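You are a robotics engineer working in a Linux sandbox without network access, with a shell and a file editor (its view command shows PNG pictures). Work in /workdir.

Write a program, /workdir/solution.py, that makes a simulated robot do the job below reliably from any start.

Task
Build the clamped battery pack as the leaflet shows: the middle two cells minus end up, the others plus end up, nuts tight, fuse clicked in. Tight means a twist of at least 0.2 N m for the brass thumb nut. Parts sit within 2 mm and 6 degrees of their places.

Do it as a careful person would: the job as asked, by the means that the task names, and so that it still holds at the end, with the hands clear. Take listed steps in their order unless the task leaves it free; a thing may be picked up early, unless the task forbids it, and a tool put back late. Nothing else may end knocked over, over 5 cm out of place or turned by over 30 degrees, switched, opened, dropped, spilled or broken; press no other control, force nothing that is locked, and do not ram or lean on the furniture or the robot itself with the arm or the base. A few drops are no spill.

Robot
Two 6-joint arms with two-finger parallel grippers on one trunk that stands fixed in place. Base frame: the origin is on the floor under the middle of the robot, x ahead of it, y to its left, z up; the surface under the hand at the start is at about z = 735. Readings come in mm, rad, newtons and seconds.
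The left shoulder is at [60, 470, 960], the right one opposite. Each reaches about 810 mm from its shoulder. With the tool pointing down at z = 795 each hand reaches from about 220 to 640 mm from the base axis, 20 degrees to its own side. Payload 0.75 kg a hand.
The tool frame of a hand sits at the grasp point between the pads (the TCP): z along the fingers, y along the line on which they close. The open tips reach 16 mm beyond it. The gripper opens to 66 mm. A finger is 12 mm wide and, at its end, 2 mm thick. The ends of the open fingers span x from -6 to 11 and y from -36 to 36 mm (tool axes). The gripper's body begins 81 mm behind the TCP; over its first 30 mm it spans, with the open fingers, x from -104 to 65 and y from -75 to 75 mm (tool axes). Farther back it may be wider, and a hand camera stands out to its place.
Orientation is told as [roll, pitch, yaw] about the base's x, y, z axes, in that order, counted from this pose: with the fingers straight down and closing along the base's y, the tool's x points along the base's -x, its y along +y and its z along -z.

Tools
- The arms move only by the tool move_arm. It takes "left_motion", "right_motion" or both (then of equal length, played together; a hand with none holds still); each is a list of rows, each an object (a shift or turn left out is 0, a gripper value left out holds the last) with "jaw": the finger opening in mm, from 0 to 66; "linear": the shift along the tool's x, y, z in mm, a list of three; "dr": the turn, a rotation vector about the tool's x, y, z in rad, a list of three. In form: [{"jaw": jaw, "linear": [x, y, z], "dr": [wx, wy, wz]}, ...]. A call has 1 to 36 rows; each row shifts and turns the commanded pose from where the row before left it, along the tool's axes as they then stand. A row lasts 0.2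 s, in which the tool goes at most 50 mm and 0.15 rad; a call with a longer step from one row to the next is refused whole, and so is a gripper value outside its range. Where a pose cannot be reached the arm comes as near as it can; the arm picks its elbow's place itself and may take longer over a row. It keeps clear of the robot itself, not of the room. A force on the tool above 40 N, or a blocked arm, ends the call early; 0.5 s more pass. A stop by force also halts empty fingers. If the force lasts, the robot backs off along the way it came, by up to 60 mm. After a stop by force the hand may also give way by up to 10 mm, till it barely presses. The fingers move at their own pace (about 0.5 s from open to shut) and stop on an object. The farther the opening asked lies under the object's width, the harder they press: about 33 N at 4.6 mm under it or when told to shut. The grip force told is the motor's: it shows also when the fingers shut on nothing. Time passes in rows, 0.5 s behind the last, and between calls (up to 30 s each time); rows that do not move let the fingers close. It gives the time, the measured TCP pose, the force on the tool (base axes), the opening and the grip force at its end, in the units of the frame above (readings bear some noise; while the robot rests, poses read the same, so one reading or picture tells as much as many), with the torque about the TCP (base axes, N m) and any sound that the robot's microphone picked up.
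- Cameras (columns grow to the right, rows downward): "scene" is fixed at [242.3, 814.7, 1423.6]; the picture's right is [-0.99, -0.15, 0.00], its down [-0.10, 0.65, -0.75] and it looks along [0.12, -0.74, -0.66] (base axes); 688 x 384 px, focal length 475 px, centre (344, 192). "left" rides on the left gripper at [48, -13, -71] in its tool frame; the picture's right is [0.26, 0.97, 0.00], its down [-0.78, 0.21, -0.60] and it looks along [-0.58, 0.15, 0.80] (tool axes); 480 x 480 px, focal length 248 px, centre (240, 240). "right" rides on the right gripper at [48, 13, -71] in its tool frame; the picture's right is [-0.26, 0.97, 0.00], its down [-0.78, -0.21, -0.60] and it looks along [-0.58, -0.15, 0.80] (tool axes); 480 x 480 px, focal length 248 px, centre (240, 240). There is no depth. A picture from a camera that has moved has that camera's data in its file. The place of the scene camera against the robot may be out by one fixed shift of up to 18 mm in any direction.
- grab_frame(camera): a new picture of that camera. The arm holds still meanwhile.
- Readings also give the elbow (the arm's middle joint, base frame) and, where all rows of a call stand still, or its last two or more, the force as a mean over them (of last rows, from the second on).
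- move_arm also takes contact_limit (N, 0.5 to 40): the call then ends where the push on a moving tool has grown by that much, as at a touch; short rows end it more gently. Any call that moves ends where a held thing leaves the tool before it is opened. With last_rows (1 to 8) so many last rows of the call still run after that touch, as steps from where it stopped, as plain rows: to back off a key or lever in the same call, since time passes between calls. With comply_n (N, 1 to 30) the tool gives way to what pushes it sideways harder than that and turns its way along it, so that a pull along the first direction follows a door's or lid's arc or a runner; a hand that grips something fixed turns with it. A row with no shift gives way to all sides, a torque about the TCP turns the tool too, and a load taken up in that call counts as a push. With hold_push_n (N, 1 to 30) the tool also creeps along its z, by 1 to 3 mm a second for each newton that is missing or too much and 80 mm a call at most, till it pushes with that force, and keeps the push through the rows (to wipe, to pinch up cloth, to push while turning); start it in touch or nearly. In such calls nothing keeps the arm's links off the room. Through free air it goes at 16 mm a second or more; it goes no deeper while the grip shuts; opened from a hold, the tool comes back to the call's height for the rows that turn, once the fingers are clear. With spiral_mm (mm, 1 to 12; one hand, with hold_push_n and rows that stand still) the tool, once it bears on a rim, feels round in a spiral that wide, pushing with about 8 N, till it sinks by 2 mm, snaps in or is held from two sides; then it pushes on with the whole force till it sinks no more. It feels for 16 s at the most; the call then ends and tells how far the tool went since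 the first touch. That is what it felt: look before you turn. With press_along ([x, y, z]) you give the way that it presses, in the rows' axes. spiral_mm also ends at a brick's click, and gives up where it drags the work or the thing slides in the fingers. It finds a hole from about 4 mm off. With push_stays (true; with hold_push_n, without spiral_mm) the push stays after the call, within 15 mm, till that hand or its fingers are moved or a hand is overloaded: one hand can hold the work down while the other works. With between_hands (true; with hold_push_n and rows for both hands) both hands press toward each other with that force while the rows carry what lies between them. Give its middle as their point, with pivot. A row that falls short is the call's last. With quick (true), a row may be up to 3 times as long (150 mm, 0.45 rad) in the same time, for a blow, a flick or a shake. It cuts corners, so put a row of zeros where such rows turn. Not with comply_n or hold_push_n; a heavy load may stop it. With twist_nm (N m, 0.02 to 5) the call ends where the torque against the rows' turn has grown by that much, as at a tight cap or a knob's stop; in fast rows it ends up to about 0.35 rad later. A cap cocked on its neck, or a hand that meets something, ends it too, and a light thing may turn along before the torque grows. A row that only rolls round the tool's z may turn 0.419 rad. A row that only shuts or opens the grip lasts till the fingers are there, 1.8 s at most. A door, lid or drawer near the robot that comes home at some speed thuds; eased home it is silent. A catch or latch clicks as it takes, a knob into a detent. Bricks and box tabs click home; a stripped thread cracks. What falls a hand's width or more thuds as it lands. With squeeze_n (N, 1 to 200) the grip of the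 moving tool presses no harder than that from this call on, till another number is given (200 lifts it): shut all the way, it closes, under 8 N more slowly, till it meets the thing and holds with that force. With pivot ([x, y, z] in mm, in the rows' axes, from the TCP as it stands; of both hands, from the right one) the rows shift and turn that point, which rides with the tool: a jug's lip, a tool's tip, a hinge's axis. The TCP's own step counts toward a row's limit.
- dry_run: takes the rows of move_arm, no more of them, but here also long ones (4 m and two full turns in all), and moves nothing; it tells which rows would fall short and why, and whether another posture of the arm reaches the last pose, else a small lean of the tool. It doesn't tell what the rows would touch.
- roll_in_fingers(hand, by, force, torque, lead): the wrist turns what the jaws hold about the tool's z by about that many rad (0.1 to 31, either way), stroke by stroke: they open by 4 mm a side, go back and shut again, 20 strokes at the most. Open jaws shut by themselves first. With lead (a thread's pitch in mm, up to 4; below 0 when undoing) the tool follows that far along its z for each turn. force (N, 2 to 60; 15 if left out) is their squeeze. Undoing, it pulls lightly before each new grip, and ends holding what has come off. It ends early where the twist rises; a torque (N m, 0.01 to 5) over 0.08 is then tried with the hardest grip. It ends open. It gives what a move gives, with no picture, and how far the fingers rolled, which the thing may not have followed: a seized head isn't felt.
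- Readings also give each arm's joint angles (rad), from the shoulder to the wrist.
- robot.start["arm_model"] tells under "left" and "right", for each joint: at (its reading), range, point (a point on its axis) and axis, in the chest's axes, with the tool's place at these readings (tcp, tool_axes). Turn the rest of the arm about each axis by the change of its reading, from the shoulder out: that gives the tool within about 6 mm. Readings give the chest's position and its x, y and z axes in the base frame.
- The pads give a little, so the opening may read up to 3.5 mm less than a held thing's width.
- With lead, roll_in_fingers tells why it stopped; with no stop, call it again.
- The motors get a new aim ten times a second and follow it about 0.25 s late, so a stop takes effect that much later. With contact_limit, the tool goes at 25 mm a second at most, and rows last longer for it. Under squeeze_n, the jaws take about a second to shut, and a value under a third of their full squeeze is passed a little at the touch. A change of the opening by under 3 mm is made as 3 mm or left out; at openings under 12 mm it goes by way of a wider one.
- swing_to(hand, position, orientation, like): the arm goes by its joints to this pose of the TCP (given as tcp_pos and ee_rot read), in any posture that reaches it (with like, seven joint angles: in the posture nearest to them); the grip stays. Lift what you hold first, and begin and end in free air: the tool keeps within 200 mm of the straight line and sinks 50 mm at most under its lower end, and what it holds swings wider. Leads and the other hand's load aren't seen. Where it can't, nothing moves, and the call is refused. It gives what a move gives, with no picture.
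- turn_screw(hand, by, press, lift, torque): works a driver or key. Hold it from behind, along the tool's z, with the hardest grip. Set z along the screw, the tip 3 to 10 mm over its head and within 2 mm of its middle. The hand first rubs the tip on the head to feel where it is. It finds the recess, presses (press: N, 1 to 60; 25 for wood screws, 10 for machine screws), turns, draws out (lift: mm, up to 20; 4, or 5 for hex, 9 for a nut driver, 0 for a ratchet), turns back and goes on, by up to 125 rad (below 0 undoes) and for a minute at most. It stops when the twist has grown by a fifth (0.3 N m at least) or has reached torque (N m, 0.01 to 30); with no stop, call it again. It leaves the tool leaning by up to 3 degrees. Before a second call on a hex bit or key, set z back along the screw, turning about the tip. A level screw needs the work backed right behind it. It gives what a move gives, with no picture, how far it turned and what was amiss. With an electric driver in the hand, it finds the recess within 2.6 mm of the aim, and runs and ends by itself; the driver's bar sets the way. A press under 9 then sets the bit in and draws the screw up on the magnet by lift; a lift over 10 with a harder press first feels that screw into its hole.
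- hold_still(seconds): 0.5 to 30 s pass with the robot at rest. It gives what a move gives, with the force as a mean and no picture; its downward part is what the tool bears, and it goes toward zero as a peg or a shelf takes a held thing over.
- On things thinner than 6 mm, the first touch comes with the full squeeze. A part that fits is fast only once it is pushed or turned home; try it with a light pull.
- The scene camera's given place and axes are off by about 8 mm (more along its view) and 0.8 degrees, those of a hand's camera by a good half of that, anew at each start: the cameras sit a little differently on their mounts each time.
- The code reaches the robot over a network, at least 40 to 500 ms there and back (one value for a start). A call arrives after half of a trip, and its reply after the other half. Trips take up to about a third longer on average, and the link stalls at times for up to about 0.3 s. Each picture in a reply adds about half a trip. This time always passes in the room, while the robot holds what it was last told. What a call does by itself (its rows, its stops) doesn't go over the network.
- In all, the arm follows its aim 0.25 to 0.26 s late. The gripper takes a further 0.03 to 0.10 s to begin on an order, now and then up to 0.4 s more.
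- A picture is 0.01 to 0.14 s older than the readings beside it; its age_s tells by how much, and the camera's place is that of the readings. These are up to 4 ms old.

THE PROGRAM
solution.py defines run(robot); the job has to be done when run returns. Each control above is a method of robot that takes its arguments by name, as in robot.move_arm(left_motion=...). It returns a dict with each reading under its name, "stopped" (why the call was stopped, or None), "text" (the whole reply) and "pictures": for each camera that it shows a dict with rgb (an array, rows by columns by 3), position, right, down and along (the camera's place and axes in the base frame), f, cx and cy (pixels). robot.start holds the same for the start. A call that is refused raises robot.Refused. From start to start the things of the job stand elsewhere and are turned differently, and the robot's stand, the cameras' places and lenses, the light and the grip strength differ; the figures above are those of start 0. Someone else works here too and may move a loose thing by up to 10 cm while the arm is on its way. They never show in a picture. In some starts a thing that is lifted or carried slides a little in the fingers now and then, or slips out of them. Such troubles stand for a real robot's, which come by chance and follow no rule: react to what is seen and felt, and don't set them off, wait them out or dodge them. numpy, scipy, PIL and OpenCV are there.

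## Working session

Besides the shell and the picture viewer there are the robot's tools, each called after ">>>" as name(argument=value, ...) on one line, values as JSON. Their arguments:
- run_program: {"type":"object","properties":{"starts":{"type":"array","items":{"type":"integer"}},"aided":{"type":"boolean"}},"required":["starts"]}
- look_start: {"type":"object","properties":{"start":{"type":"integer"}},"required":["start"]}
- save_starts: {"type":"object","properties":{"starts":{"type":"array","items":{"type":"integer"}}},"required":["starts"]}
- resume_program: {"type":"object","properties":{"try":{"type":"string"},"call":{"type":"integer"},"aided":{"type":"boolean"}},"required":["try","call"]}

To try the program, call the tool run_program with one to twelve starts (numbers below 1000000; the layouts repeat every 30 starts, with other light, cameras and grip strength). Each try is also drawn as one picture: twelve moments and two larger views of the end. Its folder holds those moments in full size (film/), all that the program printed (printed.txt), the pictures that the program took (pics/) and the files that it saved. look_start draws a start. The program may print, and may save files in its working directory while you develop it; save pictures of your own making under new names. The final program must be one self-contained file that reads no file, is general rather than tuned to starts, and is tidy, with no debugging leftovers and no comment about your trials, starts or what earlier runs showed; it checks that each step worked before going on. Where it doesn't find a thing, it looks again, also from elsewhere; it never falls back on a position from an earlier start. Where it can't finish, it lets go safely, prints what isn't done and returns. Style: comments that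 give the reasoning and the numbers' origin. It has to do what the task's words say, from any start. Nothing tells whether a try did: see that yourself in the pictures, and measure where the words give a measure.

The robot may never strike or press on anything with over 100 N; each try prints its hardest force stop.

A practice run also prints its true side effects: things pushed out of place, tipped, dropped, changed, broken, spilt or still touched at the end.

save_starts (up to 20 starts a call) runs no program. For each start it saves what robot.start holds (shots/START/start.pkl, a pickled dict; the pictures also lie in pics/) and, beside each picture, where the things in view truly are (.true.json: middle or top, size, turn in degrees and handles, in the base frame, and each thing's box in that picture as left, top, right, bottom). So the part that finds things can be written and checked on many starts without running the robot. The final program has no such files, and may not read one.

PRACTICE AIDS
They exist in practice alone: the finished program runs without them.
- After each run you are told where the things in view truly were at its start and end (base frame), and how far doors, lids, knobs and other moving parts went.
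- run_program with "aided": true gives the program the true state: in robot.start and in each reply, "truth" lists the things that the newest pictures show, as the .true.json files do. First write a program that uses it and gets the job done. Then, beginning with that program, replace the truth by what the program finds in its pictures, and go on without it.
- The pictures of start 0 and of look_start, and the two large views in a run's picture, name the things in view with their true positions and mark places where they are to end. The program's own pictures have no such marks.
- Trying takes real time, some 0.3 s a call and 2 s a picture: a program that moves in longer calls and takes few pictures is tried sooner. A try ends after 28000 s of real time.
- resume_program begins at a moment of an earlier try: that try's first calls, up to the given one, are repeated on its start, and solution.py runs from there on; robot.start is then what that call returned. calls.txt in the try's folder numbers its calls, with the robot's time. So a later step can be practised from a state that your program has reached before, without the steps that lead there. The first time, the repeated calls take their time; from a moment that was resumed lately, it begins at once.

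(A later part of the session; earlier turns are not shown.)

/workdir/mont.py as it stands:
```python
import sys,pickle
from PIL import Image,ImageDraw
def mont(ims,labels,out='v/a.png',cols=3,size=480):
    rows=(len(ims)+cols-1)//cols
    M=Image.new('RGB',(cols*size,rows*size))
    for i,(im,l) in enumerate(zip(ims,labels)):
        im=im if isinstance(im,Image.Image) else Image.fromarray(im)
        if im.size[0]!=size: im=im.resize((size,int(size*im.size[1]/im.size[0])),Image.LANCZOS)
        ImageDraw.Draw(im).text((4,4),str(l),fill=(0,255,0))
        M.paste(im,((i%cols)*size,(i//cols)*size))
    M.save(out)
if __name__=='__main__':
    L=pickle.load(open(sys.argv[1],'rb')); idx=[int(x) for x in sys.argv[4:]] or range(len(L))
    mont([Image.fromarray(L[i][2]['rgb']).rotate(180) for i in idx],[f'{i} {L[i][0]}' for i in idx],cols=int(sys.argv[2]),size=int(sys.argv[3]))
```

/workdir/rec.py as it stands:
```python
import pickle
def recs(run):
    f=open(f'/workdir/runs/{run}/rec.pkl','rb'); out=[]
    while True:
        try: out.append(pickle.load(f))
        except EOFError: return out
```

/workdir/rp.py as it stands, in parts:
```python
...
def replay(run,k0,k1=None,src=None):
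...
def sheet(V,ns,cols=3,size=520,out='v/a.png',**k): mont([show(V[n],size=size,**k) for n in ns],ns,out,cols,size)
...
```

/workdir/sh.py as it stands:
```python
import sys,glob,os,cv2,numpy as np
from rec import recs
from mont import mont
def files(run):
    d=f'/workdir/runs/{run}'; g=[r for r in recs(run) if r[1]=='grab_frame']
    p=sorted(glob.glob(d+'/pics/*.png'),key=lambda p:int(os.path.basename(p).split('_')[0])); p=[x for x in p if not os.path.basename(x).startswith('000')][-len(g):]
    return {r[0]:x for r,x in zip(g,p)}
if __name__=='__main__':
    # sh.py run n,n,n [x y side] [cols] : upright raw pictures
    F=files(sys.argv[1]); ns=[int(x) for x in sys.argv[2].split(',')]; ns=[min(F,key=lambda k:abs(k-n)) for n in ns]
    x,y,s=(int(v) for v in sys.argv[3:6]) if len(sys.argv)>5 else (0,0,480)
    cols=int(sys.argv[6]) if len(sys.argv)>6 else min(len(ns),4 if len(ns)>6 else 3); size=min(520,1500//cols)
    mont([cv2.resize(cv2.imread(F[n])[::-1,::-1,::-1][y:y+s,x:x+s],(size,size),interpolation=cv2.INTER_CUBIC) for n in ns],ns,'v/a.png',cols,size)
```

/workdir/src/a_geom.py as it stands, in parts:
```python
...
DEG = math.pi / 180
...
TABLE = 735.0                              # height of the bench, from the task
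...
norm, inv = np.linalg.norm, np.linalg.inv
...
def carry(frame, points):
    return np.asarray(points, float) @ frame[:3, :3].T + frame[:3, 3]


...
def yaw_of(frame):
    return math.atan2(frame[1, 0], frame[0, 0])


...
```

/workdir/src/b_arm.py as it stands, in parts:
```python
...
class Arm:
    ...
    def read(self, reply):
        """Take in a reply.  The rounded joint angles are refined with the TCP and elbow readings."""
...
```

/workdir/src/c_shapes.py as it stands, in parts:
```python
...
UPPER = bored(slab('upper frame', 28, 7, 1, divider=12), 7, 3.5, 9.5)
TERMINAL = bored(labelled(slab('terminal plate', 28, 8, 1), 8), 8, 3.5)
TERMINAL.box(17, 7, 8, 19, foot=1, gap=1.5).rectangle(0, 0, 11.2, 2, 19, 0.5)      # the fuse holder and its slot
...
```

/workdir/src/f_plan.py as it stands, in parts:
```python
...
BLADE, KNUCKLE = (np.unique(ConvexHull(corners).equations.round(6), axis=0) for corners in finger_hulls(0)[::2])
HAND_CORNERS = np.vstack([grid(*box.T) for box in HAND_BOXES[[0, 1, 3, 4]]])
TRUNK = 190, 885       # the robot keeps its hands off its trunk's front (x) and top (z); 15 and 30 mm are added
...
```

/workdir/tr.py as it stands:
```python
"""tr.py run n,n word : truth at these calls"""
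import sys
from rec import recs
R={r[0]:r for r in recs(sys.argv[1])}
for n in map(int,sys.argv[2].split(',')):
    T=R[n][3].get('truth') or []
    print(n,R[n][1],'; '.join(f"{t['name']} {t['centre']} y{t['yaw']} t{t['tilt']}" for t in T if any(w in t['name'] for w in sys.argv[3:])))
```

>>> run_program(starts=[26,28,29,42,43,37,31,44,49,36], aided=true)

```text
start 26: the program ran to its end; ended at 962 s after 542 calls; force stops 0; side effects: none; picture: runs/037_start26/film.png
truly, at the start (base frame, mm): pack base middle [372.0, 0.0, 786.0], turned 142.0 degrees; narrow copper plate middle [372.0, 301.0, 749.0], turned -98.0 degrees; wide copper plate middle [365.0, 251.0, 749.0], turned -98.0 degrees; wide copper plate middle [355.0, 184.0, 749.0], turned -98.0 degrees; narrow copper plate middle [347.0, 130.0, 749.0], turned -98.0 degrees; lower cell frame middle [615.0, 175.0, 741.0], turned -72.0 degrees; pack cell middle [322.0, -100.0, 771.0], turned -91.0 degrees; pack cell middle [363.0, -143.0, 771.0], turned -91.0 degrees; pack cell middle [321.0, -184.0, 771.0], turned -91.0 degrees; pack cell middle [364.0, -101.0, 771.0], turned -91.0 degrees; pack cell middle [321.0, -142.0, 771.0], turned -91.0 degrees; pack cell middle [363.0, -185.0, 771.0], turned -91.0 degrees; spacer sleeve middle [599.0, -97.0, 758.0], turned -2.0 degrees; spacer sleeve middle [263.0, -22.0, 758.0], turned 170.0 degrees; upper cell frame middle [516.0, 193.0, 740.0], turned -80.0 degrees; terminal plate middle [587.0, 21.0, 744.0], turned -85.0 degrees
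truly, at the end (base frame, mm): pack base middle [349.0, 14.0, 786.0], turned -89.0 degrees; wide copper plate middle [349.0, 26.0, 816.0], turned 90.0 degrees; narrow copper plate middle [350.0, -11.0, 816.0], turned -90.0 degrees; lower cell frame middle [350.0, 14.0, 755.0], turned -90.0 degrees; upper cell frame middle [349.0, 14.0, 811.0], turned -90.0 degrees; terminal plate middle [629.0, 5.0, 745.0], turned -89.0 degrees; brass thumb nut middle [493.0, -82.0, 742.0], turned -3.0 degrees; yellow fuse middle [540.0, -148.0, 756.0], turned -93.0 degrees; leaflet middle [788.0, 122.0, 868.0], turned -86.0 degrees; fuse stand middle [540.0, -148.0, 742.0], turned -93.0 degrees; plate rest middle [359.0, 211.0, 741.0], turned -8.0 degrees; blue shipping box left front ear middle [354.0, -489.0, 736.0], turned to -0.0 degrees (shut 90.0, open 0.0); blue shipping box left side middle [441.0, -489.0, 736.0], turned to 0.0 degrees (shut 90.0, open 0.0); blue shipping box wall top middle [328.0, -605.0, 736.0], turned to -0.0 degrees (shut 90.0, open 0.0); blue shipping box inner wall middle [301.0, -605.0, 736.0], turned to -0.0 degrees (shut 90.0, open 0.0); blue shipping box front wall middle [356.0, -605.0, 736.0], turned to -0.0 degrees (shut 90.0, open 0.0)
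truly, parts that move: blue shipping box left front ear turns from 90 (shut) to 0 (open) degrees: -0 at the start, -0 to -0 on the way, -0 at the end; blue shipping box left side turns from 90 (shut) to 0 (open) degrees: 0 at the start, 0 to 0 on the way, 0 at the end; blue shipping box wall top turns from 90 (shut) to 0 (open) degrees: -0 at the start, -0 to -0 on the way, -0 at the end; blue shipping box inner wall turns from 90 (shut) to 0 (open) degrees: -0 at the start, -0 to -0 on the way, -0 at the end; blue shipping box front wall turns from 90 (shut) to 0 (open) degrees: -0 at the start, -0 to -0 on the way, -0 at the end
542 FAIL 14 Trouble('no hand can take the terminal plate')
wall 1310 calls 542 cpu 114 283

start 28: the program ran to its end; ended at 1442 s after 833 calls; force stops 0; side effects: none; picture: runs/037_start28/film.png
truly, at the start (base frame, mm): pack base middle [592.0, 338.0, 786.0], turned -86.0 degrees; narrow copper plate middle [321.0, 408.0, 749.0], turned -76.0 degrees; wide copper plate middle [334.0, 360.0, 749.0], turned -76.0 degrees; wide copper plate middle [350.0, 294.0, 749.0], turned -76.0 degrees; narrow copper plate middle [364.0, 241.0, 749.0], turned -76.0 degrees; lower cell frame middle [363.0, 44.0, 741.0], turned -138.0 degrees; pack cell middle [281.0, -72.0, 771.0], turned -93.0 degrees; pack cell middle [321.0, -116.0, 771.0], turned -93.0 degrees; pack cell middle [277.0, -156.0, 771.0], turned -93.0 degrees; pack cell middle [323.0, -74.0, 771.0], turned -93.0 degrees; pack cell middle [279.0, -114.0, 771.0], turned -93.0 degrees; pack cell middle [319.0, -158.0, 771.0], turned -93.0 degrees; spacer sleeve middle [407.0, 144.0, 758.0], turned -157.0 degrees; spacer sleeve middle [578.0, -39.0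, 758.0], turned -158.0 degrees; upper cell frame middle [460.0, 294.0, 740.0], turned -110.0 degrees; terminal plate middle [564.0, 73.0, 744.0], turned 30.0 degrees
truly, at the end (base frame, mm): pack base middle [342.0, 86.0, 786.0], turned 91.0 degrees; lower cell frame middle [342.0, 85.0, 755.0], turned -89.0 degrees; pack cell middle [330.0, 108.0, 781.0], turned 45.0 degrees; spacer sleeve middle [341.0, 136.0, 784.0], turned 78.0 degrees; upper cell frame middle [342.0, 85.0, 811.0], turned 91.0 degrees; terminal plate middle [341.0, 86.0, 827.0], turned 91.0 degrees; brass thumb nut middle [343.0, 36.0, 833.0], turned -147.0 degrees; brass thumb nut middle [342.0, 136.0, 833.0], turned -121.0 degrees; yellow fuse middle [341.0, 86.0, 843.0], turned 89.0 degrees; swab tube middle [365.0, 475.0, 773.0], turned -90.0 degrees; lens spray middle [365.0, 540.0, 779.0], turned -90.0 degrees; blue shipping box wall top middle [328.0, -505.0, 736.0], turned to -0.0 degrees (shut 90.0, open 0.0); blue shipping box inner wall middle [301.0, -505.0, 736.0], turned to -0.0 degrees (shut 90.0, open 0.0); blue shipping box front wall middle [356.0, -505.0, 736.0], turned to -0.0 degrees (shut 90.0, open 0.0); blue shipping box left front ear middle [354.0, -389.0, 736.0], turned to -0.0 degrees (shut 90.0, open 0.0); blue shipping box middle [441.0, -505.0, 736.0], turned -90.0 degrees
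truly, parts that move: blue shipping box wall top turns from 90 (shut) to 0 (open) degrees: -0 at the start, -0 to -0 on the way, -0 at the end; blue shipping box inner wall turns from 90 (shut) to 0 (open) degrees: -0 at the start, -0 to -0 on the way, -0 at the end; blue shipping box front wall turns from 90 (shut) to 0 (open) degrees: -0 at the start, -0 to -0 on the way, -0 at the end; blue shipping box left front ear turns from 90 (shut) to 0 (open) degrees: -0 at the start, -0 to -0 on the way, -0 at the end
wall 2304 calls 833 cpu 116 281

start 29: the program ran to its end; ended at 1709 s after 905 calls; force stops 0; side effects: none; picture: runs/037_start29/film.png
truly, at the start (base frame, mm): pack base middle [380.0, 91.0, 786.0], turned -180.0 degrees; narrow copper plate middle [316.0, 353.0, 749.0], turned -96.0 degrees; wide copper plate middle [310.0, 303.0, 749.0], turned -96.0 degrees; wide copper plate middle [303.0, 235.0, 749.0], turned -96.0 degrees; narrow copper plate middle [297.0, 182.0, 749.0], turned -96.0 degrees; lower cell frame middle [412.0, 290.0, 741.0], turned 62.0 degrees; pack cell middle [319.0, -85.0, 771.0], turned -78.0 degrees; pack cell middle [369.0, -117.0, 771.0], turned -78.0 degrees; pack cell middle [337.0, -167.0, 771.0], turned -78.0 degrees; pack cell middle [360.0, -76.0, 771.0], turned -78.0 degrees; pack cell middle [328.0, -126.0, 771.0], turned -78.0 degrees; pack cell middle [378.0, -158.0, 771.0], turned -78.0 degrees; spacer sleeve middle [492.0, 79.0, 758.0], turned -1.0 degrees; spacer sleeve middle [477.0, 17.0, 758.0], turned 69.0 degrees; upper cell frame middle [580.0, 194.0, 740.0], turned -69.0 degrees; terminal plate middle [587.0, 48.0, 744.0], turned -31.0 degrees
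truly, at the end (base frame, mm): pack base middle [290.0, 41.0, 786.0], turned 90.0 degrees; lower cell frame middle [290.0, 41.0, 755.0], turned 90.0 degrees; pack cell middle [278.0, 65.0, 781.0], turned -77.0 degrees; pack cell middle [278.0, 42.0, 781.0], turned 102.0 degrees; spacer sleeve middle [289.0, -8.0, 784.0], turned 39.0 degrees; spacer sleeve middle [290.0, 91.0, 784.0], turned 33.0 degrees; upper cell frame middle [290.0, 41.0, 811.0], turned 89.0 degrees; terminal plate middle [289.0, 42.0, 827.0], turned 89.0 degrees; brass thumb nut middle [289.0, -9.0, 833.0], turned -156.0 degrees; brass thumb nut middle [290.0, 91.0, 832.0], turned -28.0 degrees; cell block middle [349.0, -122.0, 746.0], turned -78.0 degrees; lens spray middle [365.0, 490.0, 779.0], turned -90.0 degrees; swab tube middle [365.0, 425.0, 773.0], turned -90.0 degrees; colour filter middle [297.0, 460.0, 751.0], turned -90.0 degrees; grease pot middle [297.0, 530.0, 753.0], turned -90.0 degrees; dust blower middle [365.0, 560.0, 779.0], turned -90.0 degrees
62  SEARCH fuse
183  NOT SEATED wide plate into the base
580  NOT SEATED narrow plate into the upper frame
905 FAIL 18 Trouble('no hand can take the fuse')
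wall 2450 calls 905 cpu 162 301

start 42: the program ran to its end; ended at 1742 s after 1013 calls; force stops 1, the hardest at 45 N; side effects: none; picture: runs/037_start42/film.png
truly, at the start (base frame, mm): pack base middle [279.0, 22.0, 786.0], turned -88.0 degrees; narrow copper plate middle [322.0, 309.0, 749.0], turned -97.0 degrees; wide copper plate middle [316.0, 259.0, 749.0], turned -97.0 degrees; wide copper plate middle [308.0, 192.0, 749.0], turned -97.0 degrees; narrow copper plate middle [301.0, 138.0, 749.0], turned -97.0 degrees; lower cell frame middle [428.0, 199.0, 741.0], turned -80.0 degrees; pack cell middle [430.0, -78.0, 771.0], turned -117.0 degrees; pack cell middle [449.0, -135.0, 771.0], turned -117.0 degrees; pack cell middle [393.0, -153.0, 771.0], turned -117.0 degrees; pack cell middle [468.0, -97.0, 771.0], turned -117.0 degrees; pack cell middle [412.0, -116.0, 771.0], turned -117.0 degrees; pack cell middle [430.0, -172.0, 771.0], turned -117.0 degrees; spacer sleeve middle [448.0, -7.0, 758.0], turned 10.0 degrees; spacer sleeve middle [337.0, -77.0, 758.0], turned -15.0 degrees; upper cell frame middle [556.0, 226.0, 740.0], turned -106.0 degrees; terminal plate middle [494.0, 66.0, 744.0], turned -2.0 degrees
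truly, at the end (base frame, mm): pack base middle [276.0, 25.0, 786.0], turned -91.0 degrees; lower cell frame middle [277.0, 25.0, 755.0], turned -91.0 degrees; pack cell middle [265.0, 48.0, 781.0], turned -102.0 degrees; spacer sleeve middle [278.0, 74.0, 784.0], turned -38.0 degrees; upper cell frame middle [277.0, 25.0, 811.0], turned -91.0 degrees; terminal plate middle [277.0, 25.0, 827.0], turned -91.0 degrees; brass thumb nut middle [278.0, 75.0, 833.0], turned 129.0 degrees; yellow fuse middle [277.0, 24.0, 843.0], turned -91.0 degrees; lens spray middle [365.0, 440.0, 779.0], turned -90.0 degrees; swab tube middle [365.0, 375.0, 773.0], turned -90.0 degrees; colour filter middle [297.0, 410.0, 751.0], turned -90.0 degrees; blue shipping box left front ear middle [354.0, -489.0, 736.0], turned to -0.0 degrees (shut 90.0, open 0.0); blue shipping box left side middle [441.0, -489.0, 736.0], turned to 0.0 degrees (shut 90.0, open 0.0); blue shipping box inner wall middle [301.0, -605.0, 736.0], turned to -0.0 degrees (shut 90.0, open 0.0); blue shipping box wall top middle [328.0, -605.0, 736.0], turned to -0.0 degrees (shut 90.0, open 0.0); blue shipping box front wall middle [356.0, -605.0, 736.0], turned to -0.0 degrees (shut 90.0, open 0.0)
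truly, parts that move: blue shipping box left front ear turns from 90 (shut) to 0 (open) degrees: -0 at the start, -0 to -0 on the way, -0 at the end; blue shipping box left side turns from 90 (shut) to 0 (open) degrees: 0 at the start, 0 to 0 on the way, 0 at the end; blue shipping box inner wall turns from 90 (shut) to 0 (open) degrees: -0 at the start, -0 to -0 on the way, -0 at the end; blue shipping box wall top turns from 90 (shut) to 0 (open) degrees: -0 at the start, -0 to -0 on the way, -0 at the end; blue shipping box front wall turns from 90 (shut) to 0 (open) degrees: -0 at the start, -0 to -0 on the way, -0 at the end
62  SEARCH cell
145  NOT SEATED narrow plate into the base
257  NOT SEATED wide plate into the base
wall 2517 calls 1013 cpu 129 302

start 43: the program ran to its end; ended at 1125 s after 582 calls; force stops 0; side effects: none; picture: runs/037_start43/film.png
truly, at the start (base frame, mm): pack base middle [278.0, -37.0, 786.0], turned 96.0 degrees; narrow copper plate middle [347.0, 436.0, 749.0], turned -102.0 degrees; wide copper plate middle [337.0, 387.0, 749.0], turned -102.0 degrees; wide copper plate middle [323.0, 320.0, 749.0], turned -102.0 degrees; narrow copper plate middle [312.0, 267.0, 749.0], turned -102.0 degrees; lower cell frame middle [323.0, 134.0, 741.0], turned 161.0 degrees; pack cell middle [365.0, -10.0, 771.0], turned -80.0 degrees; pack cell middle [414.0, -43.0, 771.0], turned -80.0 degrees; pack cell middle [380.0, -92.0, 771.0], turned -80.0 degrees; pack cell middle [407.0, -2.0, 771.0], turned -80.0 degrees; pack cell middle [373.0, -51.0, 771.0], turned -80.0 degrees; pack cell middle [422.0, -85.0, 771.0], turned -80.0 degrees; spacer sleeve middle [610.0, 367.0, 758.0], turned 153.0 degrees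; spacer sleeve middle [430.0, 125.0, 758.0], turned 33.0 degrees; upper cell frame middle [466.0, 408.0, 740.0], turned -94.0 degrees; terminal plate middle [524.0, 184.0, 744.0], turned 51.0 degrees
truly, at the end (base frame, mm): pack base middle [281.0, -61.0, 786.0], turned -90.0 degrees; lower cell frame middle [281.0, -61.0, 755.0], turned -89.0 degrees; pack cell middle [268.0, -38.0, 781.0], turned -102.0 degrees; pack cell middle [269.0, -86.0, 781.0], turned -69.0 degrees; pack cell middle [269.0, -62.0, 781.0], turned -102.0 degrees; spacer sleeve middle [281.0, -11.0, 784.0], turned -16.0 degrees; upper cell frame middle [281.0, -61.0, 811.0], turned -89.0 degrees; terminal plate middle [280.0, -62.0, 827.0], turned -89.0 degrees; brass thumb nut middle [523.0, 88.0, 742.0], turned -89.0 degrees; brass thumb nut middle [280.0, -11.0, 839.0], turned 101.0 degrees; yellow fuse middle [534.0, 1.0, 739.0], turned -60.0 degrees; cell block middle [394.0, -47.0, 746.0], turned -80.0 degrees; blue shipping box inner wall middle [301.0, -455.0, 736.0], turned to -0.0 degrees (shut 90.0, open 0.0); blue shipping box wall top middle [328.0, -455.0, 736.0], turned to -0.0 degrees (shut 90.0, open 0.0); blue shipping box front wall middle [356.0, -455.0, 736.0], turned to -0.0 degrees (shut 90.0, open 0.0); blue shipping box right front ear middle [354.0, -570.0, 736.0], turned to -0.0 degrees (shut 90.0, open 0.0)
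truly, parts that move: blue shipping box inner wall turns from 90 (shut) to 0 (open) degrees: -0 at the start, -0 to -0 on the way, -0 at the end; blue shipping box wall top turns from 90 (shut) to 0 (open) degrees: -0 at the start, -0 to -0 on the way, -0 at the end; blue shipping box front wall turns from 90 (shut) to 0 (open) degrees: -0 at the start, -0 to -0 on the way, -0 at the end; blue shipping box right front ear turns from 90 (shut) to 0 (open) degrees: -0 at the start, -0 to -0 on the way, -0 at the end
62  SEARCH fuse
582 FAIL 16 Trouble('no hand can take the nut')
wall 1424 calls 582 cpu 124 301

start 37: the program ran to its end; ended at 1543 s after 860 calls; force stops 0; side effects: pk upper is still touched; pk lid is still touched; picture: runs/037_start37/film.png
truly, at the start (base frame, mm): pack base middle [331.0, 158.0, 786.0], turned -177.0 degrees; narrow copper plate middle [315.0, 514.0, 749.0], turned -102.0 degrees; wide copper plate middle [305.0, 465.0, 749.0], turned -102.0 degrees; wide copper plate middle [291.0, 399.0, 749.0], turned -102.0 degrees; narrow copper plate middle [280.0, 346.0, 749.0], turned -102.0 degrees; lower cell frame middle [409.0, 381.0, 741.0], turned 106.0 degrees; pack cell middle [294.0, 41.0, 771.0], turned -62.0 degrees; pack cell middle [351.0, 24.0, 771.0], turned -62.0 degrees; pack cell middle [333.0, -33.0, 771.0], turned -62.0 degrees; pack cell middle [331.0, 61.0, 771.0], turned -62.0 degrees; pack cell middle [314.0, 4.0, 771.0], turned -62.0 degrees; pack cell middle [370.0, -13.0, 771.0], turned -62.0 degrees; spacer sleeve middle [429.0, 247.0, 758.0], turned 100.0 degrees; spacer sleeve middle [527.0, 139.0, 758.0], turned 87.0 degrees; upper cell frame middle [520.0, 412.0,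 740.0], turned -68.0 degrees; terminal plate middle [519.0, 236.0, 744.0], turned -141.0 degrees
truly, at the end (base frame, mm): pack base middle [387.0, 145.0, 810.0], turned -43.0 degrees; lower cell frame middle [382.0, 151.0, 780.0], turned -43.0 degrees; pack cell middle [377.0, 171.0, 812.0], turned 14.0 degrees; pack cell middle [378.0, 138.0, 806.0], turned 119.0 degrees; pack cell middle [395.0, 122.0, 800.0], turned -151.0 degrees; pack cell middle [361.0, 153.0, 811.0], turned 143.0 degrees; spacer sleeve middle [422.0, 112.0, 796.0], turned 128.0 degrees; spacer sleeve middle [352.0, 179.0, 820.0], turned -87.0 degrees; upper cell frame middle [392.0, 141.0, 835.0], turned -43.0 degrees; terminal plate middle [395.0, 138.0, 850.0], turned -44.0 degrees; brass thumb nut middle [360.0, 171.0, 868.0], turned 15.0 degrees; brass thumb nut middle [430.0, 104.0, 843.0], turned -109.0 degrees; yellow fuse middle [451.0, -6.0, 756.0], turned -112.0 degrees; cell block middle [332.0, 14.0, 746.0], turned -62.0 degrees; fuse stand middle [451.0, -6.0, 742.0], turned -112.0 degrees; blue shipping box right front ear middle [354.0, -521.0, 736.0], turned to -0.0 degrees (shut 90.0, open 0.0)
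truly, parts that move: blue shipping box right front ear turns from 90 (shut) to 0 (open) degrees: -0 at the start, -0 to -0 on the way, -0 at the end
62  SEARCH wide plate
145  NOT SEATED narrow plate into the base
175  NOT SEATED narrow plate into the base
617  RECOVER the left arm stopped in row 5 (left hand): the held thing left the tool; the commanded pos
Trouble: the left arm stopped in row 5 (left hand): the held thing left the tool; the commanded pose is now the measured one.
623  SEARCH nut
846  RECOVER the left arm stopped in row 29 (left hand): the arm was blocked (hand on something outside
Trouble: the left arm stopped in row 29 (left hand): the arm was blocked (hand on something outside); the commanded pose is now the measured one.
Trouble: the left arm stopped in row 15 (left hand): the arm was blocked (hand on something outside); the commanded pose is now the measured one.
Trouble: the left arm stopped in row 18 (left hand): the arm was blocked (hand on something outside); the commanded pose is now the measured one.
Trouble: the left arm stopped in row 11 (left hand): the arm was blocked (hand on something outside); the commanded pose is now the measured one.
860 FAIL 17 Trouble('the left arm stopped in row 10 (left hand): the arm was blocked (hand on something outside); the commanded pose is now the measured one')
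wall 2383 calls 860 cpu 119 301

start 31: the program ran to its end; ended at 2219 s after 1222 calls; force stops 0; side effects: none; picture: runs/037_start31/film.png
truly, at the start (base frame, mm): pack base middle [434.0, -117.0, 786.0], turned 9.0 degrees; narrow copper plate middle [290.0, 205.0, 749.0], turned -90.0 degrees; wide copper plate middle [290.0, 155.0, 749.0], turned -90.0 degrees; wide copper plate middle [290.0, 87.0, 749.0], turned -90.0 degrees; narrow copper plate middle [290.0, 33.0, 749.0], turned -90.0 degrees; lower cell frame middle [421.0, 156.0, 741.0], turned 75.0 degrees; pack cell middle [313.0, -244.0, 771.0], turned -100.0 degrees; pack cell middle [347.0, -293.0, 771.0], turned -100.0 degrees; pack cell middle [299.0, -327.0, 771.0], turned -100.0 degrees; pack cell middle [354.0, -251.0, 771.0], turned -100.0 degrees; pack cell middle [306.0, -286.0, 771.0], turned -100.0 degrees; pack cell middle [340.0, -334.0, 771.0], turned -100.0 degrees; spacer sleeve middle [552.0, -204.0, 758.0], turned 13.0 degrees; spacer sleeve middle [468.0, -196.0, 758.0], turned -167.0 degrees; upper cell frame middle [582.0, 50.0, 740.0], turned -67.0 degrees; terminal plate middle [606.0, -115.0, 744.0], turned -1.0 degrees
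truly, at the end (base frame, mm): pack base middle [310.0, -97.0, 786.0], turned -100.0 degrees; lower cell frame middle [310.0, -97.0, 755.0], turned -100.0 degrees; spacer sleeve middle [301.0, -146.0, 783.0], turned -112.0 degrees; upper cell frame middle [310.0, -98.0, 811.0], turned -100.0 degrees; terminal plate middle [310.0, -98.0, 827.0], turned -100.0 degrees; brass thumb nut middle [301.0, -146.0, 832.0], turned -90.0 degrees; brass thumb nut middle [318.0, -48.0, 833.0], turned 43.0 degrees; yellow fuse middle [310.0, -98.0, 842.0], turned -99.0 degrees; dusting brush middle [365.0, 480.0, 771.0], turned -90.0 degrees; dust blower middle [365.0, 410.0, 779.0], turned -90.0 degrees; colour filter middle [297.0, 450.0, 751.0], turned -90.0 degrees; grease pot middle [297.0, 380.0, 753.0], turned -90.0 degrees; lens spray middle [365.0, 340.0, 779.0], turned -90.0 degrees; blue shipping box left front ear middle [354.0, -589.0, 736.0], turned to -0.0 degrees (shut 90.0, open 0.0); colour filter middle [297.0, 310.0, 751.0], turned -90.0 degrees; swab tube middle [365.0, 275.0, 773.0], turned -90.0 degrees
truly, parts that move: blue shipping box left front ear turns from 90 (shut) to 0 (open) degrees: -0 at the start, -0 to -0 on the way, -0 at the end
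62  SEARCH cell
203  RECOVER the right arm stopped in row 5 (right hand): the held thing left the tool; the commanded p
Trouble: the right arm stopped in row 5 (right hand): the held thing left the tool; the commanded pose is now the measured one.
209  SEARCH wide plate
430  RECOVER the right arm stopped in row 5 (right hand): the held thing left the tool; the commanded p
Trouble: the right arm stopped in row 5 (right hand): the held thing left the tool; the commanded pose is now the measured one.
436  SEARCH cell
676  NOT SEATED wide plate into the upper frame
1150  NOT SEATED fuse
1160  NOT SEATED fuse
1160  SEARCH fuse
wall 3115 calls 1222 cpu 127 302

start 44: the program ran to its end; ended at 1645 s after 817 calls; force stops 0; side effects: none; picture: runs/037_start44/film.png
truly, at the start (base frame, mm): pack base middle [531.0, -1.0, 786.0], turned -103.0 degrees; narrow copper plate middle [337.0, 311.0, 749.0], turned -102.0 degrees; wide copper plate middle [327.0, 262.0, 749.0], turned -102.0 degrees; wide copper plate middle [313.0, 195.0, 749.0], turned -102.0 degrees; narrow copper plate middle [301.0, 142.0, 749.0], turned -102.0 degrees; lower cell frame middle [617.0, 260.0, 741.0], turned 94.0 degrees; pack cell middle [315.0, -128.0, 771.0], turned -93.0 degrees; pack cell middle [355.0, -172.0, 771.0], turned -93.0 degrees; pack cell middle [311.0, -212.0, 771.0], turned -93.0 degrees; pack cell middle [357.0, -130.0, 771.0], turned -93.0 degrees; pack cell middle [313.0, -170.0, 771.0], turned -93.0 degrees; pack cell middle [353.0, -214.0, 771.0], turned -93.0 degrees; spacer sleeve middle [423.0, 187.0, 758.0], turned 30.0 degrees; spacer sleeve middle [592.0, -243.0, 758.0], turned -100.0 degrees; upper cell frame middle [533.0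, 189.0, 740.0], turned -82.0 degrees; terminal plate middle [383.0, 14.0, 744.0], turned 37.0 degrees
truly, at the end (base frame, mm): pack base middle [320.0, 17.0, 786.0], turned -90.0 degrees; lower cell frame middle [320.0, 17.0, 755.0], turned 90.0 degrees; spacer sleeve middle [320.0, -33.0, 784.0], turned 102.0 degrees; upper cell frame middle [320.0, 17.0, 811.0], turned -90.0 degrees; terminal plate middle [320.0, 17.0, 827.0], turned -90.0 degrees; brass thumb nut middle [319.0, 67.0, 833.0], turned 135.0 degrees; brass thumb nut middle [320.0, -33.0, 833.0], turned -73.0 degrees; yellow fuse middle [320.0, 17.0, 843.0], turned -90.0 degrees; lens spray middle [365.0, 440.0, 779.0], turned -90.0 degrees; dust blower middle [365.0, 510.0, 779.0], turned -90.0 degrees; grease pot middle [297.0, 480.0, 753.0], turned -90.0 degrees; swab tube middle [365.0, 375.0, 773.0], turned -90.0 degrees; colour filter middle [297.0, 410.0, 751.0], turned -90.0 degrees; dusting brush middle [365.0, 580.0, 771.0], turned -90.0 degrees; colour filter middle [297.0, 550.0, 751.0], turned -90.0 degrees; blue shipping box left front ear middle [354.0, -489.0, 736.0], turned to -0.0 degrees (shut 90.0, open 0.0)
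truly, parts that move: blue shipping box left front ear turns from 90 (shut) to 0 (open) degrees: -0 at the start, -0 to -0 on the way, -0 at the end
62  SEARCH narrow plate
wall 2402 calls 817 cpu 102 301

start 49: the program ran to its end; ended at 2075 s after 1272 calls; force stops 0; side effects: none; picture: runs/037_start49/film.png
truly, at the start (base frame, mm): pack base middle [481.0, -109.0, 786.0], turned 86.0 degrees; narrow copper plate middle [331.0, 284.0, 749.0], turned -87.0 degrees; wide copper plate middle [333.0, 234.0, 749.0], turned -87.0 degrees; wide copper plate middle [336.0, 166.0, 749.0], turned -87.0 degrees; narrow copper plate middle [339.0, 112.0, 749.0], turned -87.0 degrees; lower cell frame middle [356.0, -8.0, 741.0], turned 49.0 degrees; pack cell middle [326.0, -163.0, 771.0], turned -97.0 degrees; pack cell middle [363.0, -209.0, 771.0], turned -97.0 degrees; pack cell middle [316.0, -246.0, 771.0], turned -97.0 degrees; pack cell middle [368.0, -168.0, 771.0], turned -97.0 degrees; pack cell middle [321.0, -204.0, 771.0], turned -97.0 degrees; pack cell middle [358.0, -251.0, 771.0], turned -97.0 degrees; spacer sleeve middle [551.0, 186.0, 758.0], turned -53.0 degrees; spacer sleeve middle [420.0, -100.0, 758.0], turned 21.0 degrees; upper cell frame middle [449.0, 255.0, 740.0], turned -126.0 degrees; terminal plate middle [599.0, 51.0, 744.0], turned -3.0 degrees
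truly, at the end (base frame, mm): pack base middle [467.0, 8.0, 786.0], turned -72.0 degrees; lower cell frame middle [468.0, 8.0, 755.0], turned -72.0 degrees; pack cell middle [449.0, 27.0, 781.0], turned -127.0 degrees; spacer sleeve middle [452.0, 55.0, 784.0], turned -95.0 degrees; upper cell frame middle [468.0, 8.0, 811.0], turned -72.0 degrees; terminal plate middle [467.0, 8.0, 827.0], turned -72.0 degrees; brass thumb nut middle [560.0, -37.0, 742.0], turned -95.0 degrees; brass thumb nut middle [452.0, 56.0, 839.0], turned -62.0 degrees; yellow fuse middle [618.0, -237.0, 739.0], turned 140.0 degrees; plate rest middle [335.0, 194.0, 741.0], turned 3.0 degrees; blue shipping box left front ear middle [354.0, -489.0, 736.0], turned to -0.0 degrees (shut 90.0, open 0.0); blue shipping box left side middle [441.0, -489.0, 736.0], turned to 0.0 degrees (shut 90.0, open 0.0); blue shipping box wall top middle [328.0, -605.0, 736.0], turned to -0.0 degrees (shut 90.0, open 0.0); blue shipping box inner wall middle [301.0, -605.0, 736.0], turned to -0.0 degrees (shut 90.0, open 0.0); blue shipping box front wall middle [356.0, -605.0, 736.0], turned to -0.0 degrees (shut 90.0, open 0.0); blue shipping box middle [441.0, -605.0, 736.0], turned -90.0 degrees
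truly, parts that move: blue shipping box left front ear turns from 90 (shut) to 0 (open) degrees: -0 at the start, -0 to -0 on the way, -0 at the end; blue shipping box left side turns from 90 (shut) to 0 (open) degrees: 0 at the start, 0 to 0 on the way, 0 at the end; blue shipping box wall top turns from 90 (shut) to 0 (open) degrees: -0 at the start, -0 to -0 on the way, -0 at the end; blue shipping box inner wall turns from 90 (shut) to 0 (open) degrees: -0 at the start, -0 to -0 on the way, -0 at the end; blue shipping box front wall turns from 90 (shut) to 0 (open) degrees: -0 at the start, -0 to -0 on the way, -0 at the end
87  RECOVER the right arm stopped in row 5 (right hand): the held thing left the tool; the commanded p
Trouble: the right arm stopped in row 5 (right hand): the held thing left the tool; the commanded pose is now the measured one.
94  SEARCH narrow plate
149  RECOVER the left arm stopped in row 5 (left hand): the held thing left the tool; the commanded pos
Trouble: the left arm stopped in row 5 (left hand): the held thing left the tool; the commanded pose is now the measured one.
157  SEARCH wide plate
239  NOT SEATED narrow plate into the base
239  NOT SEATED wide plate into the base
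252  RECOVER the right arm stopped in row 3 (right hand): the held thing left the tool; the commanded p
Trouble: the right arm stopped in row 3 (right hand): the held thing left the tool; the commanded pose is now the measured one.
361  NOT SEATED wide plate into the base
778  NOT SEATED wide plate into the upper frame
778  NOT SEATED narrow plate into the upper frame
923  NOT SEATED narrow plate into the upper frame
988  NOT SEATED narrow plate into the upper frame
1039  NOT SEATED narrow plate into the upper frame
1110  NOT SEATED narrow plate into the upper frame
1272 FAIL 16 Trouble('no hand can take the nut')
wall 2727 calls 1272 cpu 178 286

start 36: the program ran to its end; ended at 1807 s after 964 calls; force stops 0; side effects: pk fuse is still touched; picture: runs/037_start36/film.png
truly, at the start (base frame, mm): pack base middle [332.0, 85.0, 786.0], turned 20.0 degrees; narrow copper plate middle [336.0, 442.0, 749.0], turned -99.0 degrees; wide copper plate middle [329.0, 392.0, 749.0], turned -99.0 degrees; wide copper plate middle [318.0, 325.0, 749.0], turned -99.0 degrees; narrow copper plate middle [310.0, 272.0, 749.0], turned -99.0 degrees; lower cell frame middle [501.0, 166.0, 741.0], turned 90.0 degrees; pack cell middle [328.0, -16.0, 771.0], turned -95.0 degrees; pack cell middle [366.0, -61.0, 771.0], turned -95.0 degrees; pack cell middle [320.0, -99.0, 771.0], turned -95.0 degrees; pack cell middle [370.0, -19.0, 771.0], turned -95.0 degrees; pack cell middle [324.0, -57.0, 771.0], turned -95.0 degrees; pack cell middle [362.0, -103.0, 771.0], turned -95.0 degrees; spacer sleeve middle [450.0, 275.0, 758.0], turned 145.0 degrees; spacer sleeve middle [620.0, 297.0, 758.0], turned -126.0 degrees; upper cell frame middle [420.0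, 374.0, 740.0], turned -89.0 degrees; terminal plate middle [574.0, 195.0, 744.0], turned -91.0 degrees
truly, at the end (base frame, mm): pack base middle [286.0, 103.0, 786.0], turned 80.0 degrees; lower cell frame middle [287.0, 103.0, 755.0], turned 80.0 degrees; pack cell middle [279.0, 128.0, 781.0], turned 161.0 degrees; spacer sleeve middle [295.0, 152.0, 784.0], turned 132.0 degrees; upper cell frame middle [287.0, 103.0, 811.0], turned 80.0 degrees; terminal plate middle [286.0, 104.0, 827.0], turned 80.0 degrees; brass thumb nut middle [295.0, 153.0, 832.0], turned -169.0 degrees; brass thumb nut middle [278.0, 54.0, 833.0], turned 87.0 degrees; yellow fuse middle [279.0, 205.0, 867.0], turned 177.0 degrees; plate rest middle [323.0, 353.0, 741.0], turned -9.0 degrees; swab tube middle [365.0, 525.0, 773.0], turned -90.0 degrees; lens spray middle [365.0, 590.0, 779.0], turned -90.0 degrees; colour filter middle [297.0, 560.0, 751.0], turned -90.0 degrees; cell block middle [346.0, -60.0, 746.0], turned -95.0 degrees; grease pot middle [297.0, 630.0, 753.0], turned -90.0 degrees; dust blower middle [365.0, 660.0, 779.0], turned -90.0 degrees
62  SEARCH cell
334  RECOVER the left arm stopped in row 5 (left hand): the held thing left the tool; the commanded pos
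Trouble: the left arm stopped in row 5 (left hand): the held thing left the tool; the commanded pose is now the measured one.
340  SEARCH cell
950  RECOVER the fuse cannot be held still over its seat
Trouble: the fuse cannot be held still over its seat.
Trouble: the right arm was stopped on its way.
Trouble: the right arm was stopped on its way.
Trouble: the right arm was stopped on its way.
964 FAIL 18 Trouble('the right arm was stopped on its way')
wall 2749 calls 964 cpu 140 299
```

```bash
cd /workdir; export OMP_NUM_THREADS=1 OPENBLAS_NUM_THREADS=1; sort -k2 -n /tmp/mon.txt | tail -1; grep STEP runs/037_start44/log.txt | awk '{printf "%s:%s/%s ", $4,$2,$(NF-2)}'; echo; for s in 26 29 43 49; do echo == $s; grep -v "^ *File\|^    \|Traceback\|^Trouble" runs/037_start$s/log.txt | tail -n 9 | cut -c1-150; done
```

```text
18:48:16 2606 1378 14.00
-2:0/0 -1:160/270 0:217/392 1:314/506 2:384/602 3:438/687 4:487/754 5:523/813 6:573/881 7:624/934 8:662/963 9:703/995 10:760/1058 11:823/1131 12:879/1203 13:935/1251 14:1018/1312 15:1074/1360 16:1167/1430 17:1209/1480 18:1585/2315 19:1633/2392 
== 26
 536    954   land False 4 [2.2,-1.7,7.1] F [-13.5,9.7,8.6]
 537    955   grip 0.00 0.00
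 538    956   grip 66.00 65.80
 539    958   picked False term:0.74/0.99 [-0.,0.1,0.1]
 539    958  pick terminal plate [589.5,13.,744.6] left cost 13.06 w 56.00 lean 41 to [353.7,7.3,819.8]
 542    961  FORGET terminal plate [589.5,13.,744.6]
 542    961   picked False term:0.96/0.81 [0.,0.,0.]
 542    961 FAIL 14 Trouble('no hand can take the terminal plate')
<run_path>.Trouble: no hand can take the terminal plate
== 29
 900   1698   twist 2.54 19 19 26 27 26 28 27 20 32 36 F [-5.,-9.,15.] [-5.7,-9.5,-1.4]
 901   1700   grip 34.80 35.10
 901   1700  turn [-50.,0.,91.] [299.7,40.3] 90
 902   1701   grip 34.80 35.10
 903   1703  letup [302.9,88.6,842.3] F [0.4,0.2,19.4]
 905   1709 TIGHT True
 905   1709 STEP 18  wall 2449 cpu 161
 905   1709 FAIL 18 Trouble('no hand can take the fuse')
<run_path>.Trouble: no hand can take the fuse
== 43
 578   1120   line z100.7 [-0.2,0.2,-0.] F [0.9,-2.6,2.2]
 579   1121   line z99.2 [0.,0.1,0.7] F [-5.9,10.8,1.7]
 579   1121   sink True
 580   1122   grip 44.40 44.80
 582   1124   pack True term:0.82/0.67 rods:0.38/0.21 [0.2,-1.2,-0.7,0.,-0.,0.3]
 582   1124   offset nut nut:0.84/1.00 [-0.3,0.3,-0.1] [-0.4,-0.6,-0.]
 582   1124 STEP 16 nut wall 1421 cpu 121
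 582   1124 FAIL 16 Trouble('no hand can take the nut')
<run_path>.Trouble: no hand can take the nut
== 49
1268   2071   line z101.9 [-0.8,0.3,-1.6] F [1.3,-2.2,7.8]
1269   2072   line z100.4 [-0.7,0.4,0.1] F [-0.7,0.8,-1.7]
1269   2072   sink True
1270   2073   grip 44.50 44.00
1272   2075   pack True term:0.91/0.65 rods:0.34/0.21 [-0.1,0.4,-0.6,0.1,-0.,-0.]
1272   2075   offset nut nut:0.85/1.00 [-1.,0.2,0.6] [0.6,0.1,0.]
1272   2075 STEP 16 nut wall 2725 cpu 176
1272   2075 FAIL 16 Trouble('no hand can take the nut')
<run_path>.Trouble: no hand can take the nut
```

```bash
cd /workdir; export OMP_NUM_THREADS=1 OPENBLAS_NUM_THREADS=1; sed -n '/STEP 14/,/FAIL/p' runs/037_start26/log.txt | cut -c1-150; python3 tr.py 037_start26 $(python3 -c "
from sh import files
print(','.join(str(n) for n in files('037_start26') if n>505))") terminal; grep -n "STEP -1" -A12 runs/037_start26/log.txt | grep "pick \|set_down"
```

```text
 528    930 STEP 14 terminal plate wall 1290 cpu 110
 528    930  pick terminal plate [589.6,12.8,744.5] left cost 13.09 w 56.00 lean 41 to [353.7,7.3,819.8]
 536    954   land False 4 [2.2,-1.7,7.1] F [-13.5,9.7,8.6]
 537    955   grip 0.00 0.00
 538    956   grip 66.00 65.80
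 539    958   picked False term:0.74/0.99 [-0.,0.1,0.1]
 539    958  pick terminal plate [589.5,13.,744.6] left cost 13.06 w 56.00 lean 41 to [353.7,7.3,819.8]
 542    961  FORGET terminal plate [589.5,13.,744.6]
 542    961   picked False term:0.96/0.81 [0.,0.,0.]
 542    961 FAIL 14 Trouble('no hand can take the terminal plate')
506 grab_frame terminal plate [587.0, 21.0, 744.0] y-85.0 t0
508 grab_frame terminal plate [587.0, 21.0, 744.0] y-85.0 t0
511 grab_frame terminal plate [587.0, 21.0, 744.0] y-85.0 t0
514 grab_frame terminal plate [587.0, 21.0, 744.0] y-85.0 t0
518 grab_frame terminal plate [587.0, 21.0, 744.0] y-85.0 t0
521 grab_frame terminal plate [587.0, 21.0, 744.0] y-85.0 t0
524 grab_frame terminal plate [587.0, 21.0, 744.0] y-85.0 t0
528 grab_frame terminal plate [587.0, 21.0, 744.0] y-85.0 t0
532 grab_frame terminal plate [587.0, 21.0, 744.0] y-85.0 t0
542 grab_frame terminal plate [629.0, 5.0, 745.0] y-89.0 t0
9-  62     97  pick base [374.1,-5.8,785.5] right cost 78.23 w 5.80 lean 0 to [349.,8.,735.]
14-  69    137  set_down [349.,8.,735.] -90
19-  78    154  pick narrow plate [377.3,294.9,749.] left cost 1.35 w 46.00 lean 0 to [349.6,32.8,752.]
```

```bash
cd /workdir; export OMP_NUM_THREADS=1 OPENBLAS_NUM_THREADS=1; python3 - <<'E'
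from rec import recs
import numpy as np
for n,name,kw,rep in recs('037_start26'):
    if 529<=n<=542 and name!='grab_frame': print(n,name,len(kw.get('left_motion',[])),rep['left_tcp_pos'],rep['left_joint angles'],rep['left_ft_force'],rep['left_gripper_width'])
print(recs('037_start26')[0][3]['arm_model']['left'])
E
python3 sh.py 037_start26 532,542
```

```text
529 swing_to 0 [367.3, 23.1, 998.0] [1.002, 0.805, 0.0, 0.524, -0.094, 1.847, -1.656] [6.3, -8.5, 3.8] 65.8
530 move_arm 36 [481.9, 22.3, 854.3] [0.698, 0.911, 0.0, 0.867, 0.405, 1.159, 0.578] [1.2, -1.4, 3.0] 65.8
531 move_arm 22 [558.3, 74.7, 770.3] [0.529, 1.005, 0.0, 1.051, 0.709, 0.761, 1.78] [-12.0, 6.4, 3.4] 65.8
533 move_arm 8 [569.6, 47.2, 745.8] [0.564, 1.148, 0.0, 0.85, 0.665, 0.77, 1.859] [-12.2, 8.7, 8.3] 65.8
534 move_arm 5 [569.9, 47.0, 745.6] [0.562, 1.147, 0.0, 0.853, 0.674, 0.764, 1.85] [-13.7, 10.3, 8.1] 65.8
535 move_arm 5 [569.9, 46.1, 745.7] [0.564, 1.15, 0.0, 0.85, 0.668, 0.761, 1.854] [-9.7, 7.6, 8.7] 65.7
536 move_arm 6 [569.0, 45.2, 745.4] [0.567, 1.145, 0.0, 0.859, 0.675, 0.752, 1.847] [-13.5, 9.7, 8.6] 65.8
537 move_arm 1 [567.6, 42.3, 746.2] [0.571, 1.148, 0.0, 0.852, 0.677, 0.756, 1.859] [-10.0, 5.3, 8.1] 0.0
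538 move_arm 1 [565.6, 40.2, 745.6] [0.574, 1.15, 0.0, 0.852, 0.681, 0.759, 1.852] [-8.0, 4.4, 7.7] 65.8
539 move_arm 6 [559.9, 74.7, 775.3] [0.529, 0.993, 0.0, 1.059, 0.716, 0.752, 1.775] [12.8, -8.4, -5.8] 65.9
540 swing_to 0 [559.8, 75.8, 774.7] [0.529, 0.993, 0.0, 1.061, 0.709, 0.754, 1.78] [-5.4, 4.1, -0.8] 65.9
541 move_arm 5 [558.8, 76.0, 773.6] [0.529, 0.995, 0.0, 1.061, 0.705, 0.756, 1.78] [-2.7, 1.3, -0.5] 65.9
{'at': [0.95295, 0.51382, 0.0, 1.07757, 0.00052, 1.56486, 0.95278], 'range': [[-3.05433, 3.05433], [-1.81514, 1.22173], [0.0, 0.0], [0.03491, 3.10669], [-3.05433, 3.05433], [-1.8326, 2.19911], [-3.05433, 3.05433]], 'point': [[60.0, 470.0, -48.1], [60.0, 470.0, 0.0], [60.0, 470.0, 0.0], [175.5, 307.5, 232.0], [291.3, 144.5, 227.8], [349.2, 63.0, 225.8], [348.3, 64.3, 121.0]], 'axis': [[0.0, 0.0, -1.0], [0.8151, 0.5793, 0.0], [0.0, 0.0, 0.0], [0.8151, 0.5793, 0.0], [-0.5792, 0.8149, 0.0207], [0.8151, 0.5793, -0.0005], [0.009, -0.0118, 0.9999]], 'slides': [False, False, False, False, False, False, False], 'tcp': [347.5, 65.4, 26.0], 'tool_axes': [[-1.0, -0.0007, 0.0082], [-0.0006, 0.9999, 0.0118], [-0.0082, 0.0118, -0.9999]]}
```

View /workdir/v/a.png

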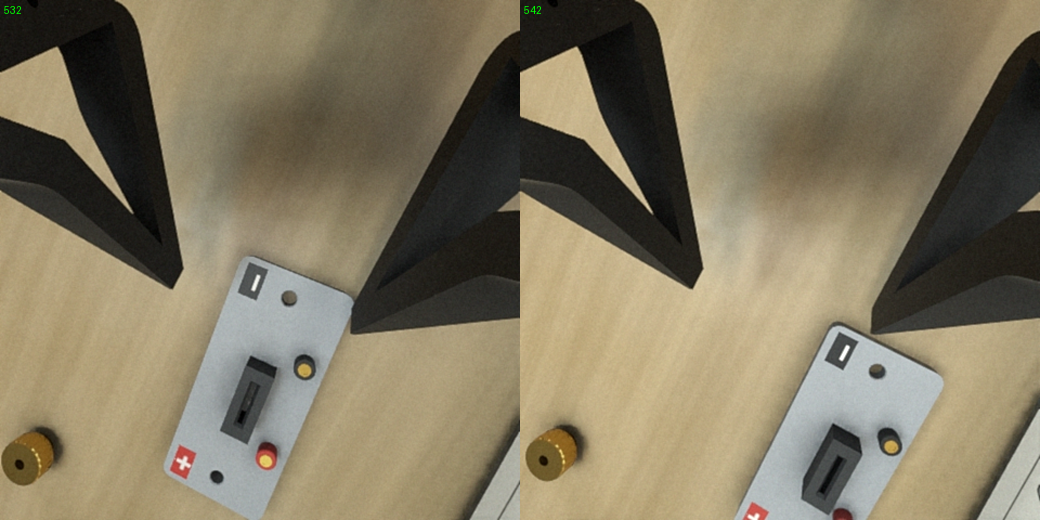

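```bash
cd /workdir; export OMP_NUM_THREADS=1 OPENBLAS_NUM_THREADS=1; cat > m51.py <<'E'
from rp import *
G,job,V=replay('037_start26',14); globals().update({k:G[k] for k in('inv','carry','pose','TERMINAL','yaw_of','DEG','unstep','HAND_CORNERS','TABLE')})
for n,v in V.items():
    for s,f,b in v.drawn:
        if f: print(n,s.name,round(f.share,2),(v.cam@f.place)[:3,3],yaw_of(v.cam@f.place)/DEG,(v.cam@f.place)[2,:3])
f=[f for s,f,b in V[532].drawn if f]; f=max(f,key=lambda f:f.merit); P=f.pose; a=job.arms[0]; print(a.errors*np.r_[[1000]*6,[1]*5,[1000]*3])
for n,name,kw,rep in recs('037_start26'):
    if 531<=n<=538 and name!='grab_frame':
        a.read(rep); H=inv(P)@a.hand; print(n,H[:3,3],H[:3,1],'lowest corner',carry(a.hand,HAND_CORNERS)[:,2].min()-TABLE)
sheet(V,[532,542],2,640)
E
python3 m51.py
```

```text
ended Trouble('no hand can take the terminal plate')
532 terminal plate 0.95 [589.7   13.04 735.29] -85.57599313357298 [-0. -0.  1.]
532 terminal plate 0.95 [589.7   13.04 735.28] -85.577442826002 [-0. -0.  1.]
532 terminal plate 0.74 [589.7   13.07 735.31] 94.40952368024814 [0. 0. 1.]
532 terminal plate 0.74 [589.7   13.07 735.31] 94.40919784269738 [0. 0. 1.]
532 terminal plate 0.74 [589.7   13.07 735.31] 94.40857003783444 [0. 0. 1.]
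532 terminal plate 0.74 [589.7   13.07 735.31] 94.40967884606272 [0. 0. 1.]
542 terminal plate 0.08 [593.6   19.71 735.25] -85.82338973920059 [0. 0. 1.]
542 terminal plate 0.09 [593.55  17.25 736.42] -85.99010577078596 [0. 0. 1.]
542 terminal plate 0.11 [592.4   14.08 734.74] -82.71361718192398 [ 0. -0.  1.]
542 terminal plate 0.09 [593.71   4.81 734.9 ] -82.90112513965477 [0. 0. 1.]
542 nut 1.0 [494.47 -88.19 734.72] -0.5991231290348725 [-0.  0.  1.]
542 terminal plate 0.8 [630.69  -2.83 734.51] 90.7249542900998 [ 0. -0.  1.]
542 terminal plate 0.8 [630.69  -2.83 734.51] 90.72532704602472 [0. 0. 1.]
542 terminal plate 0.65 [630.51  -1.36 734.94] 90.6392604948771 [-0.  0.  1.]
542 terminal plate 0.8 [630.69  -2.83 734.51] 90.72559708079052 [0. 0. 1.]
542 terminal plate 0.96 [630.72  -2.88 734.43] -89.28839194979284 [-0. -0.  1.]
542 terminal plate 0.96 [630.72  -2.88 734.44] -89.28715423547209 [-0. -0.  1.]
542 terminal plate 0.8 [630.69  -2.83 734.51] 90.72632738183414 [0. 0. 1.]
542 terminal plate 0.8 [630.69  -2.83 734.51] 90.725192116485 [0. 0. 1.]
542 terminal plate 0.8 [630.69  -2.83 734.51] 90.72493808583438 [0. 0. 1.]
542 terminal plate 0.81 [630.69  -2.82 734.51] 90.72548641127254 [0. 0. 1.]
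542 terminal plate 0.96 [630.72  -2.88 734.44] -89.28715423547209 [-0. -0.  1.]
[-17.84  -1.73   3.75  93.7  -36.57  25.34   1.38   2.1    1.62   0.35  -0.05   2.05  -1.53  -0.24]
531 [-51.76 -10.34  35.87] [ 0.17 -0.99 -0.  ] lowest corner 42.35331360327348
533 [-22.97  -1.54  11.85] [ 0.17 -0.99 -0.01] lowest corner 16.457171757615015
534 [-22.81  -1.16  11.7 ] [ 0.17 -0.99 -0.01] lowest corner 15.570992346214666
535 [-21.96  -0.86  11.6 ] [ 0.17 -0.99 -0.02] lowest corner 15.494154576590176
536 [-21.16  -2.09  11.51] [ 0.17 -0.99 -0.02] lowest corner 15.06417550994388
537 [-18.3   -3.56  12.35] [ 0.17 -0.98 -0.01] lowest corner 15.545286876320006
538 [-16.2   -5.91  11.69] [ 0.16 -0.99 -0.01] lowest corner 14.737069874300914
```

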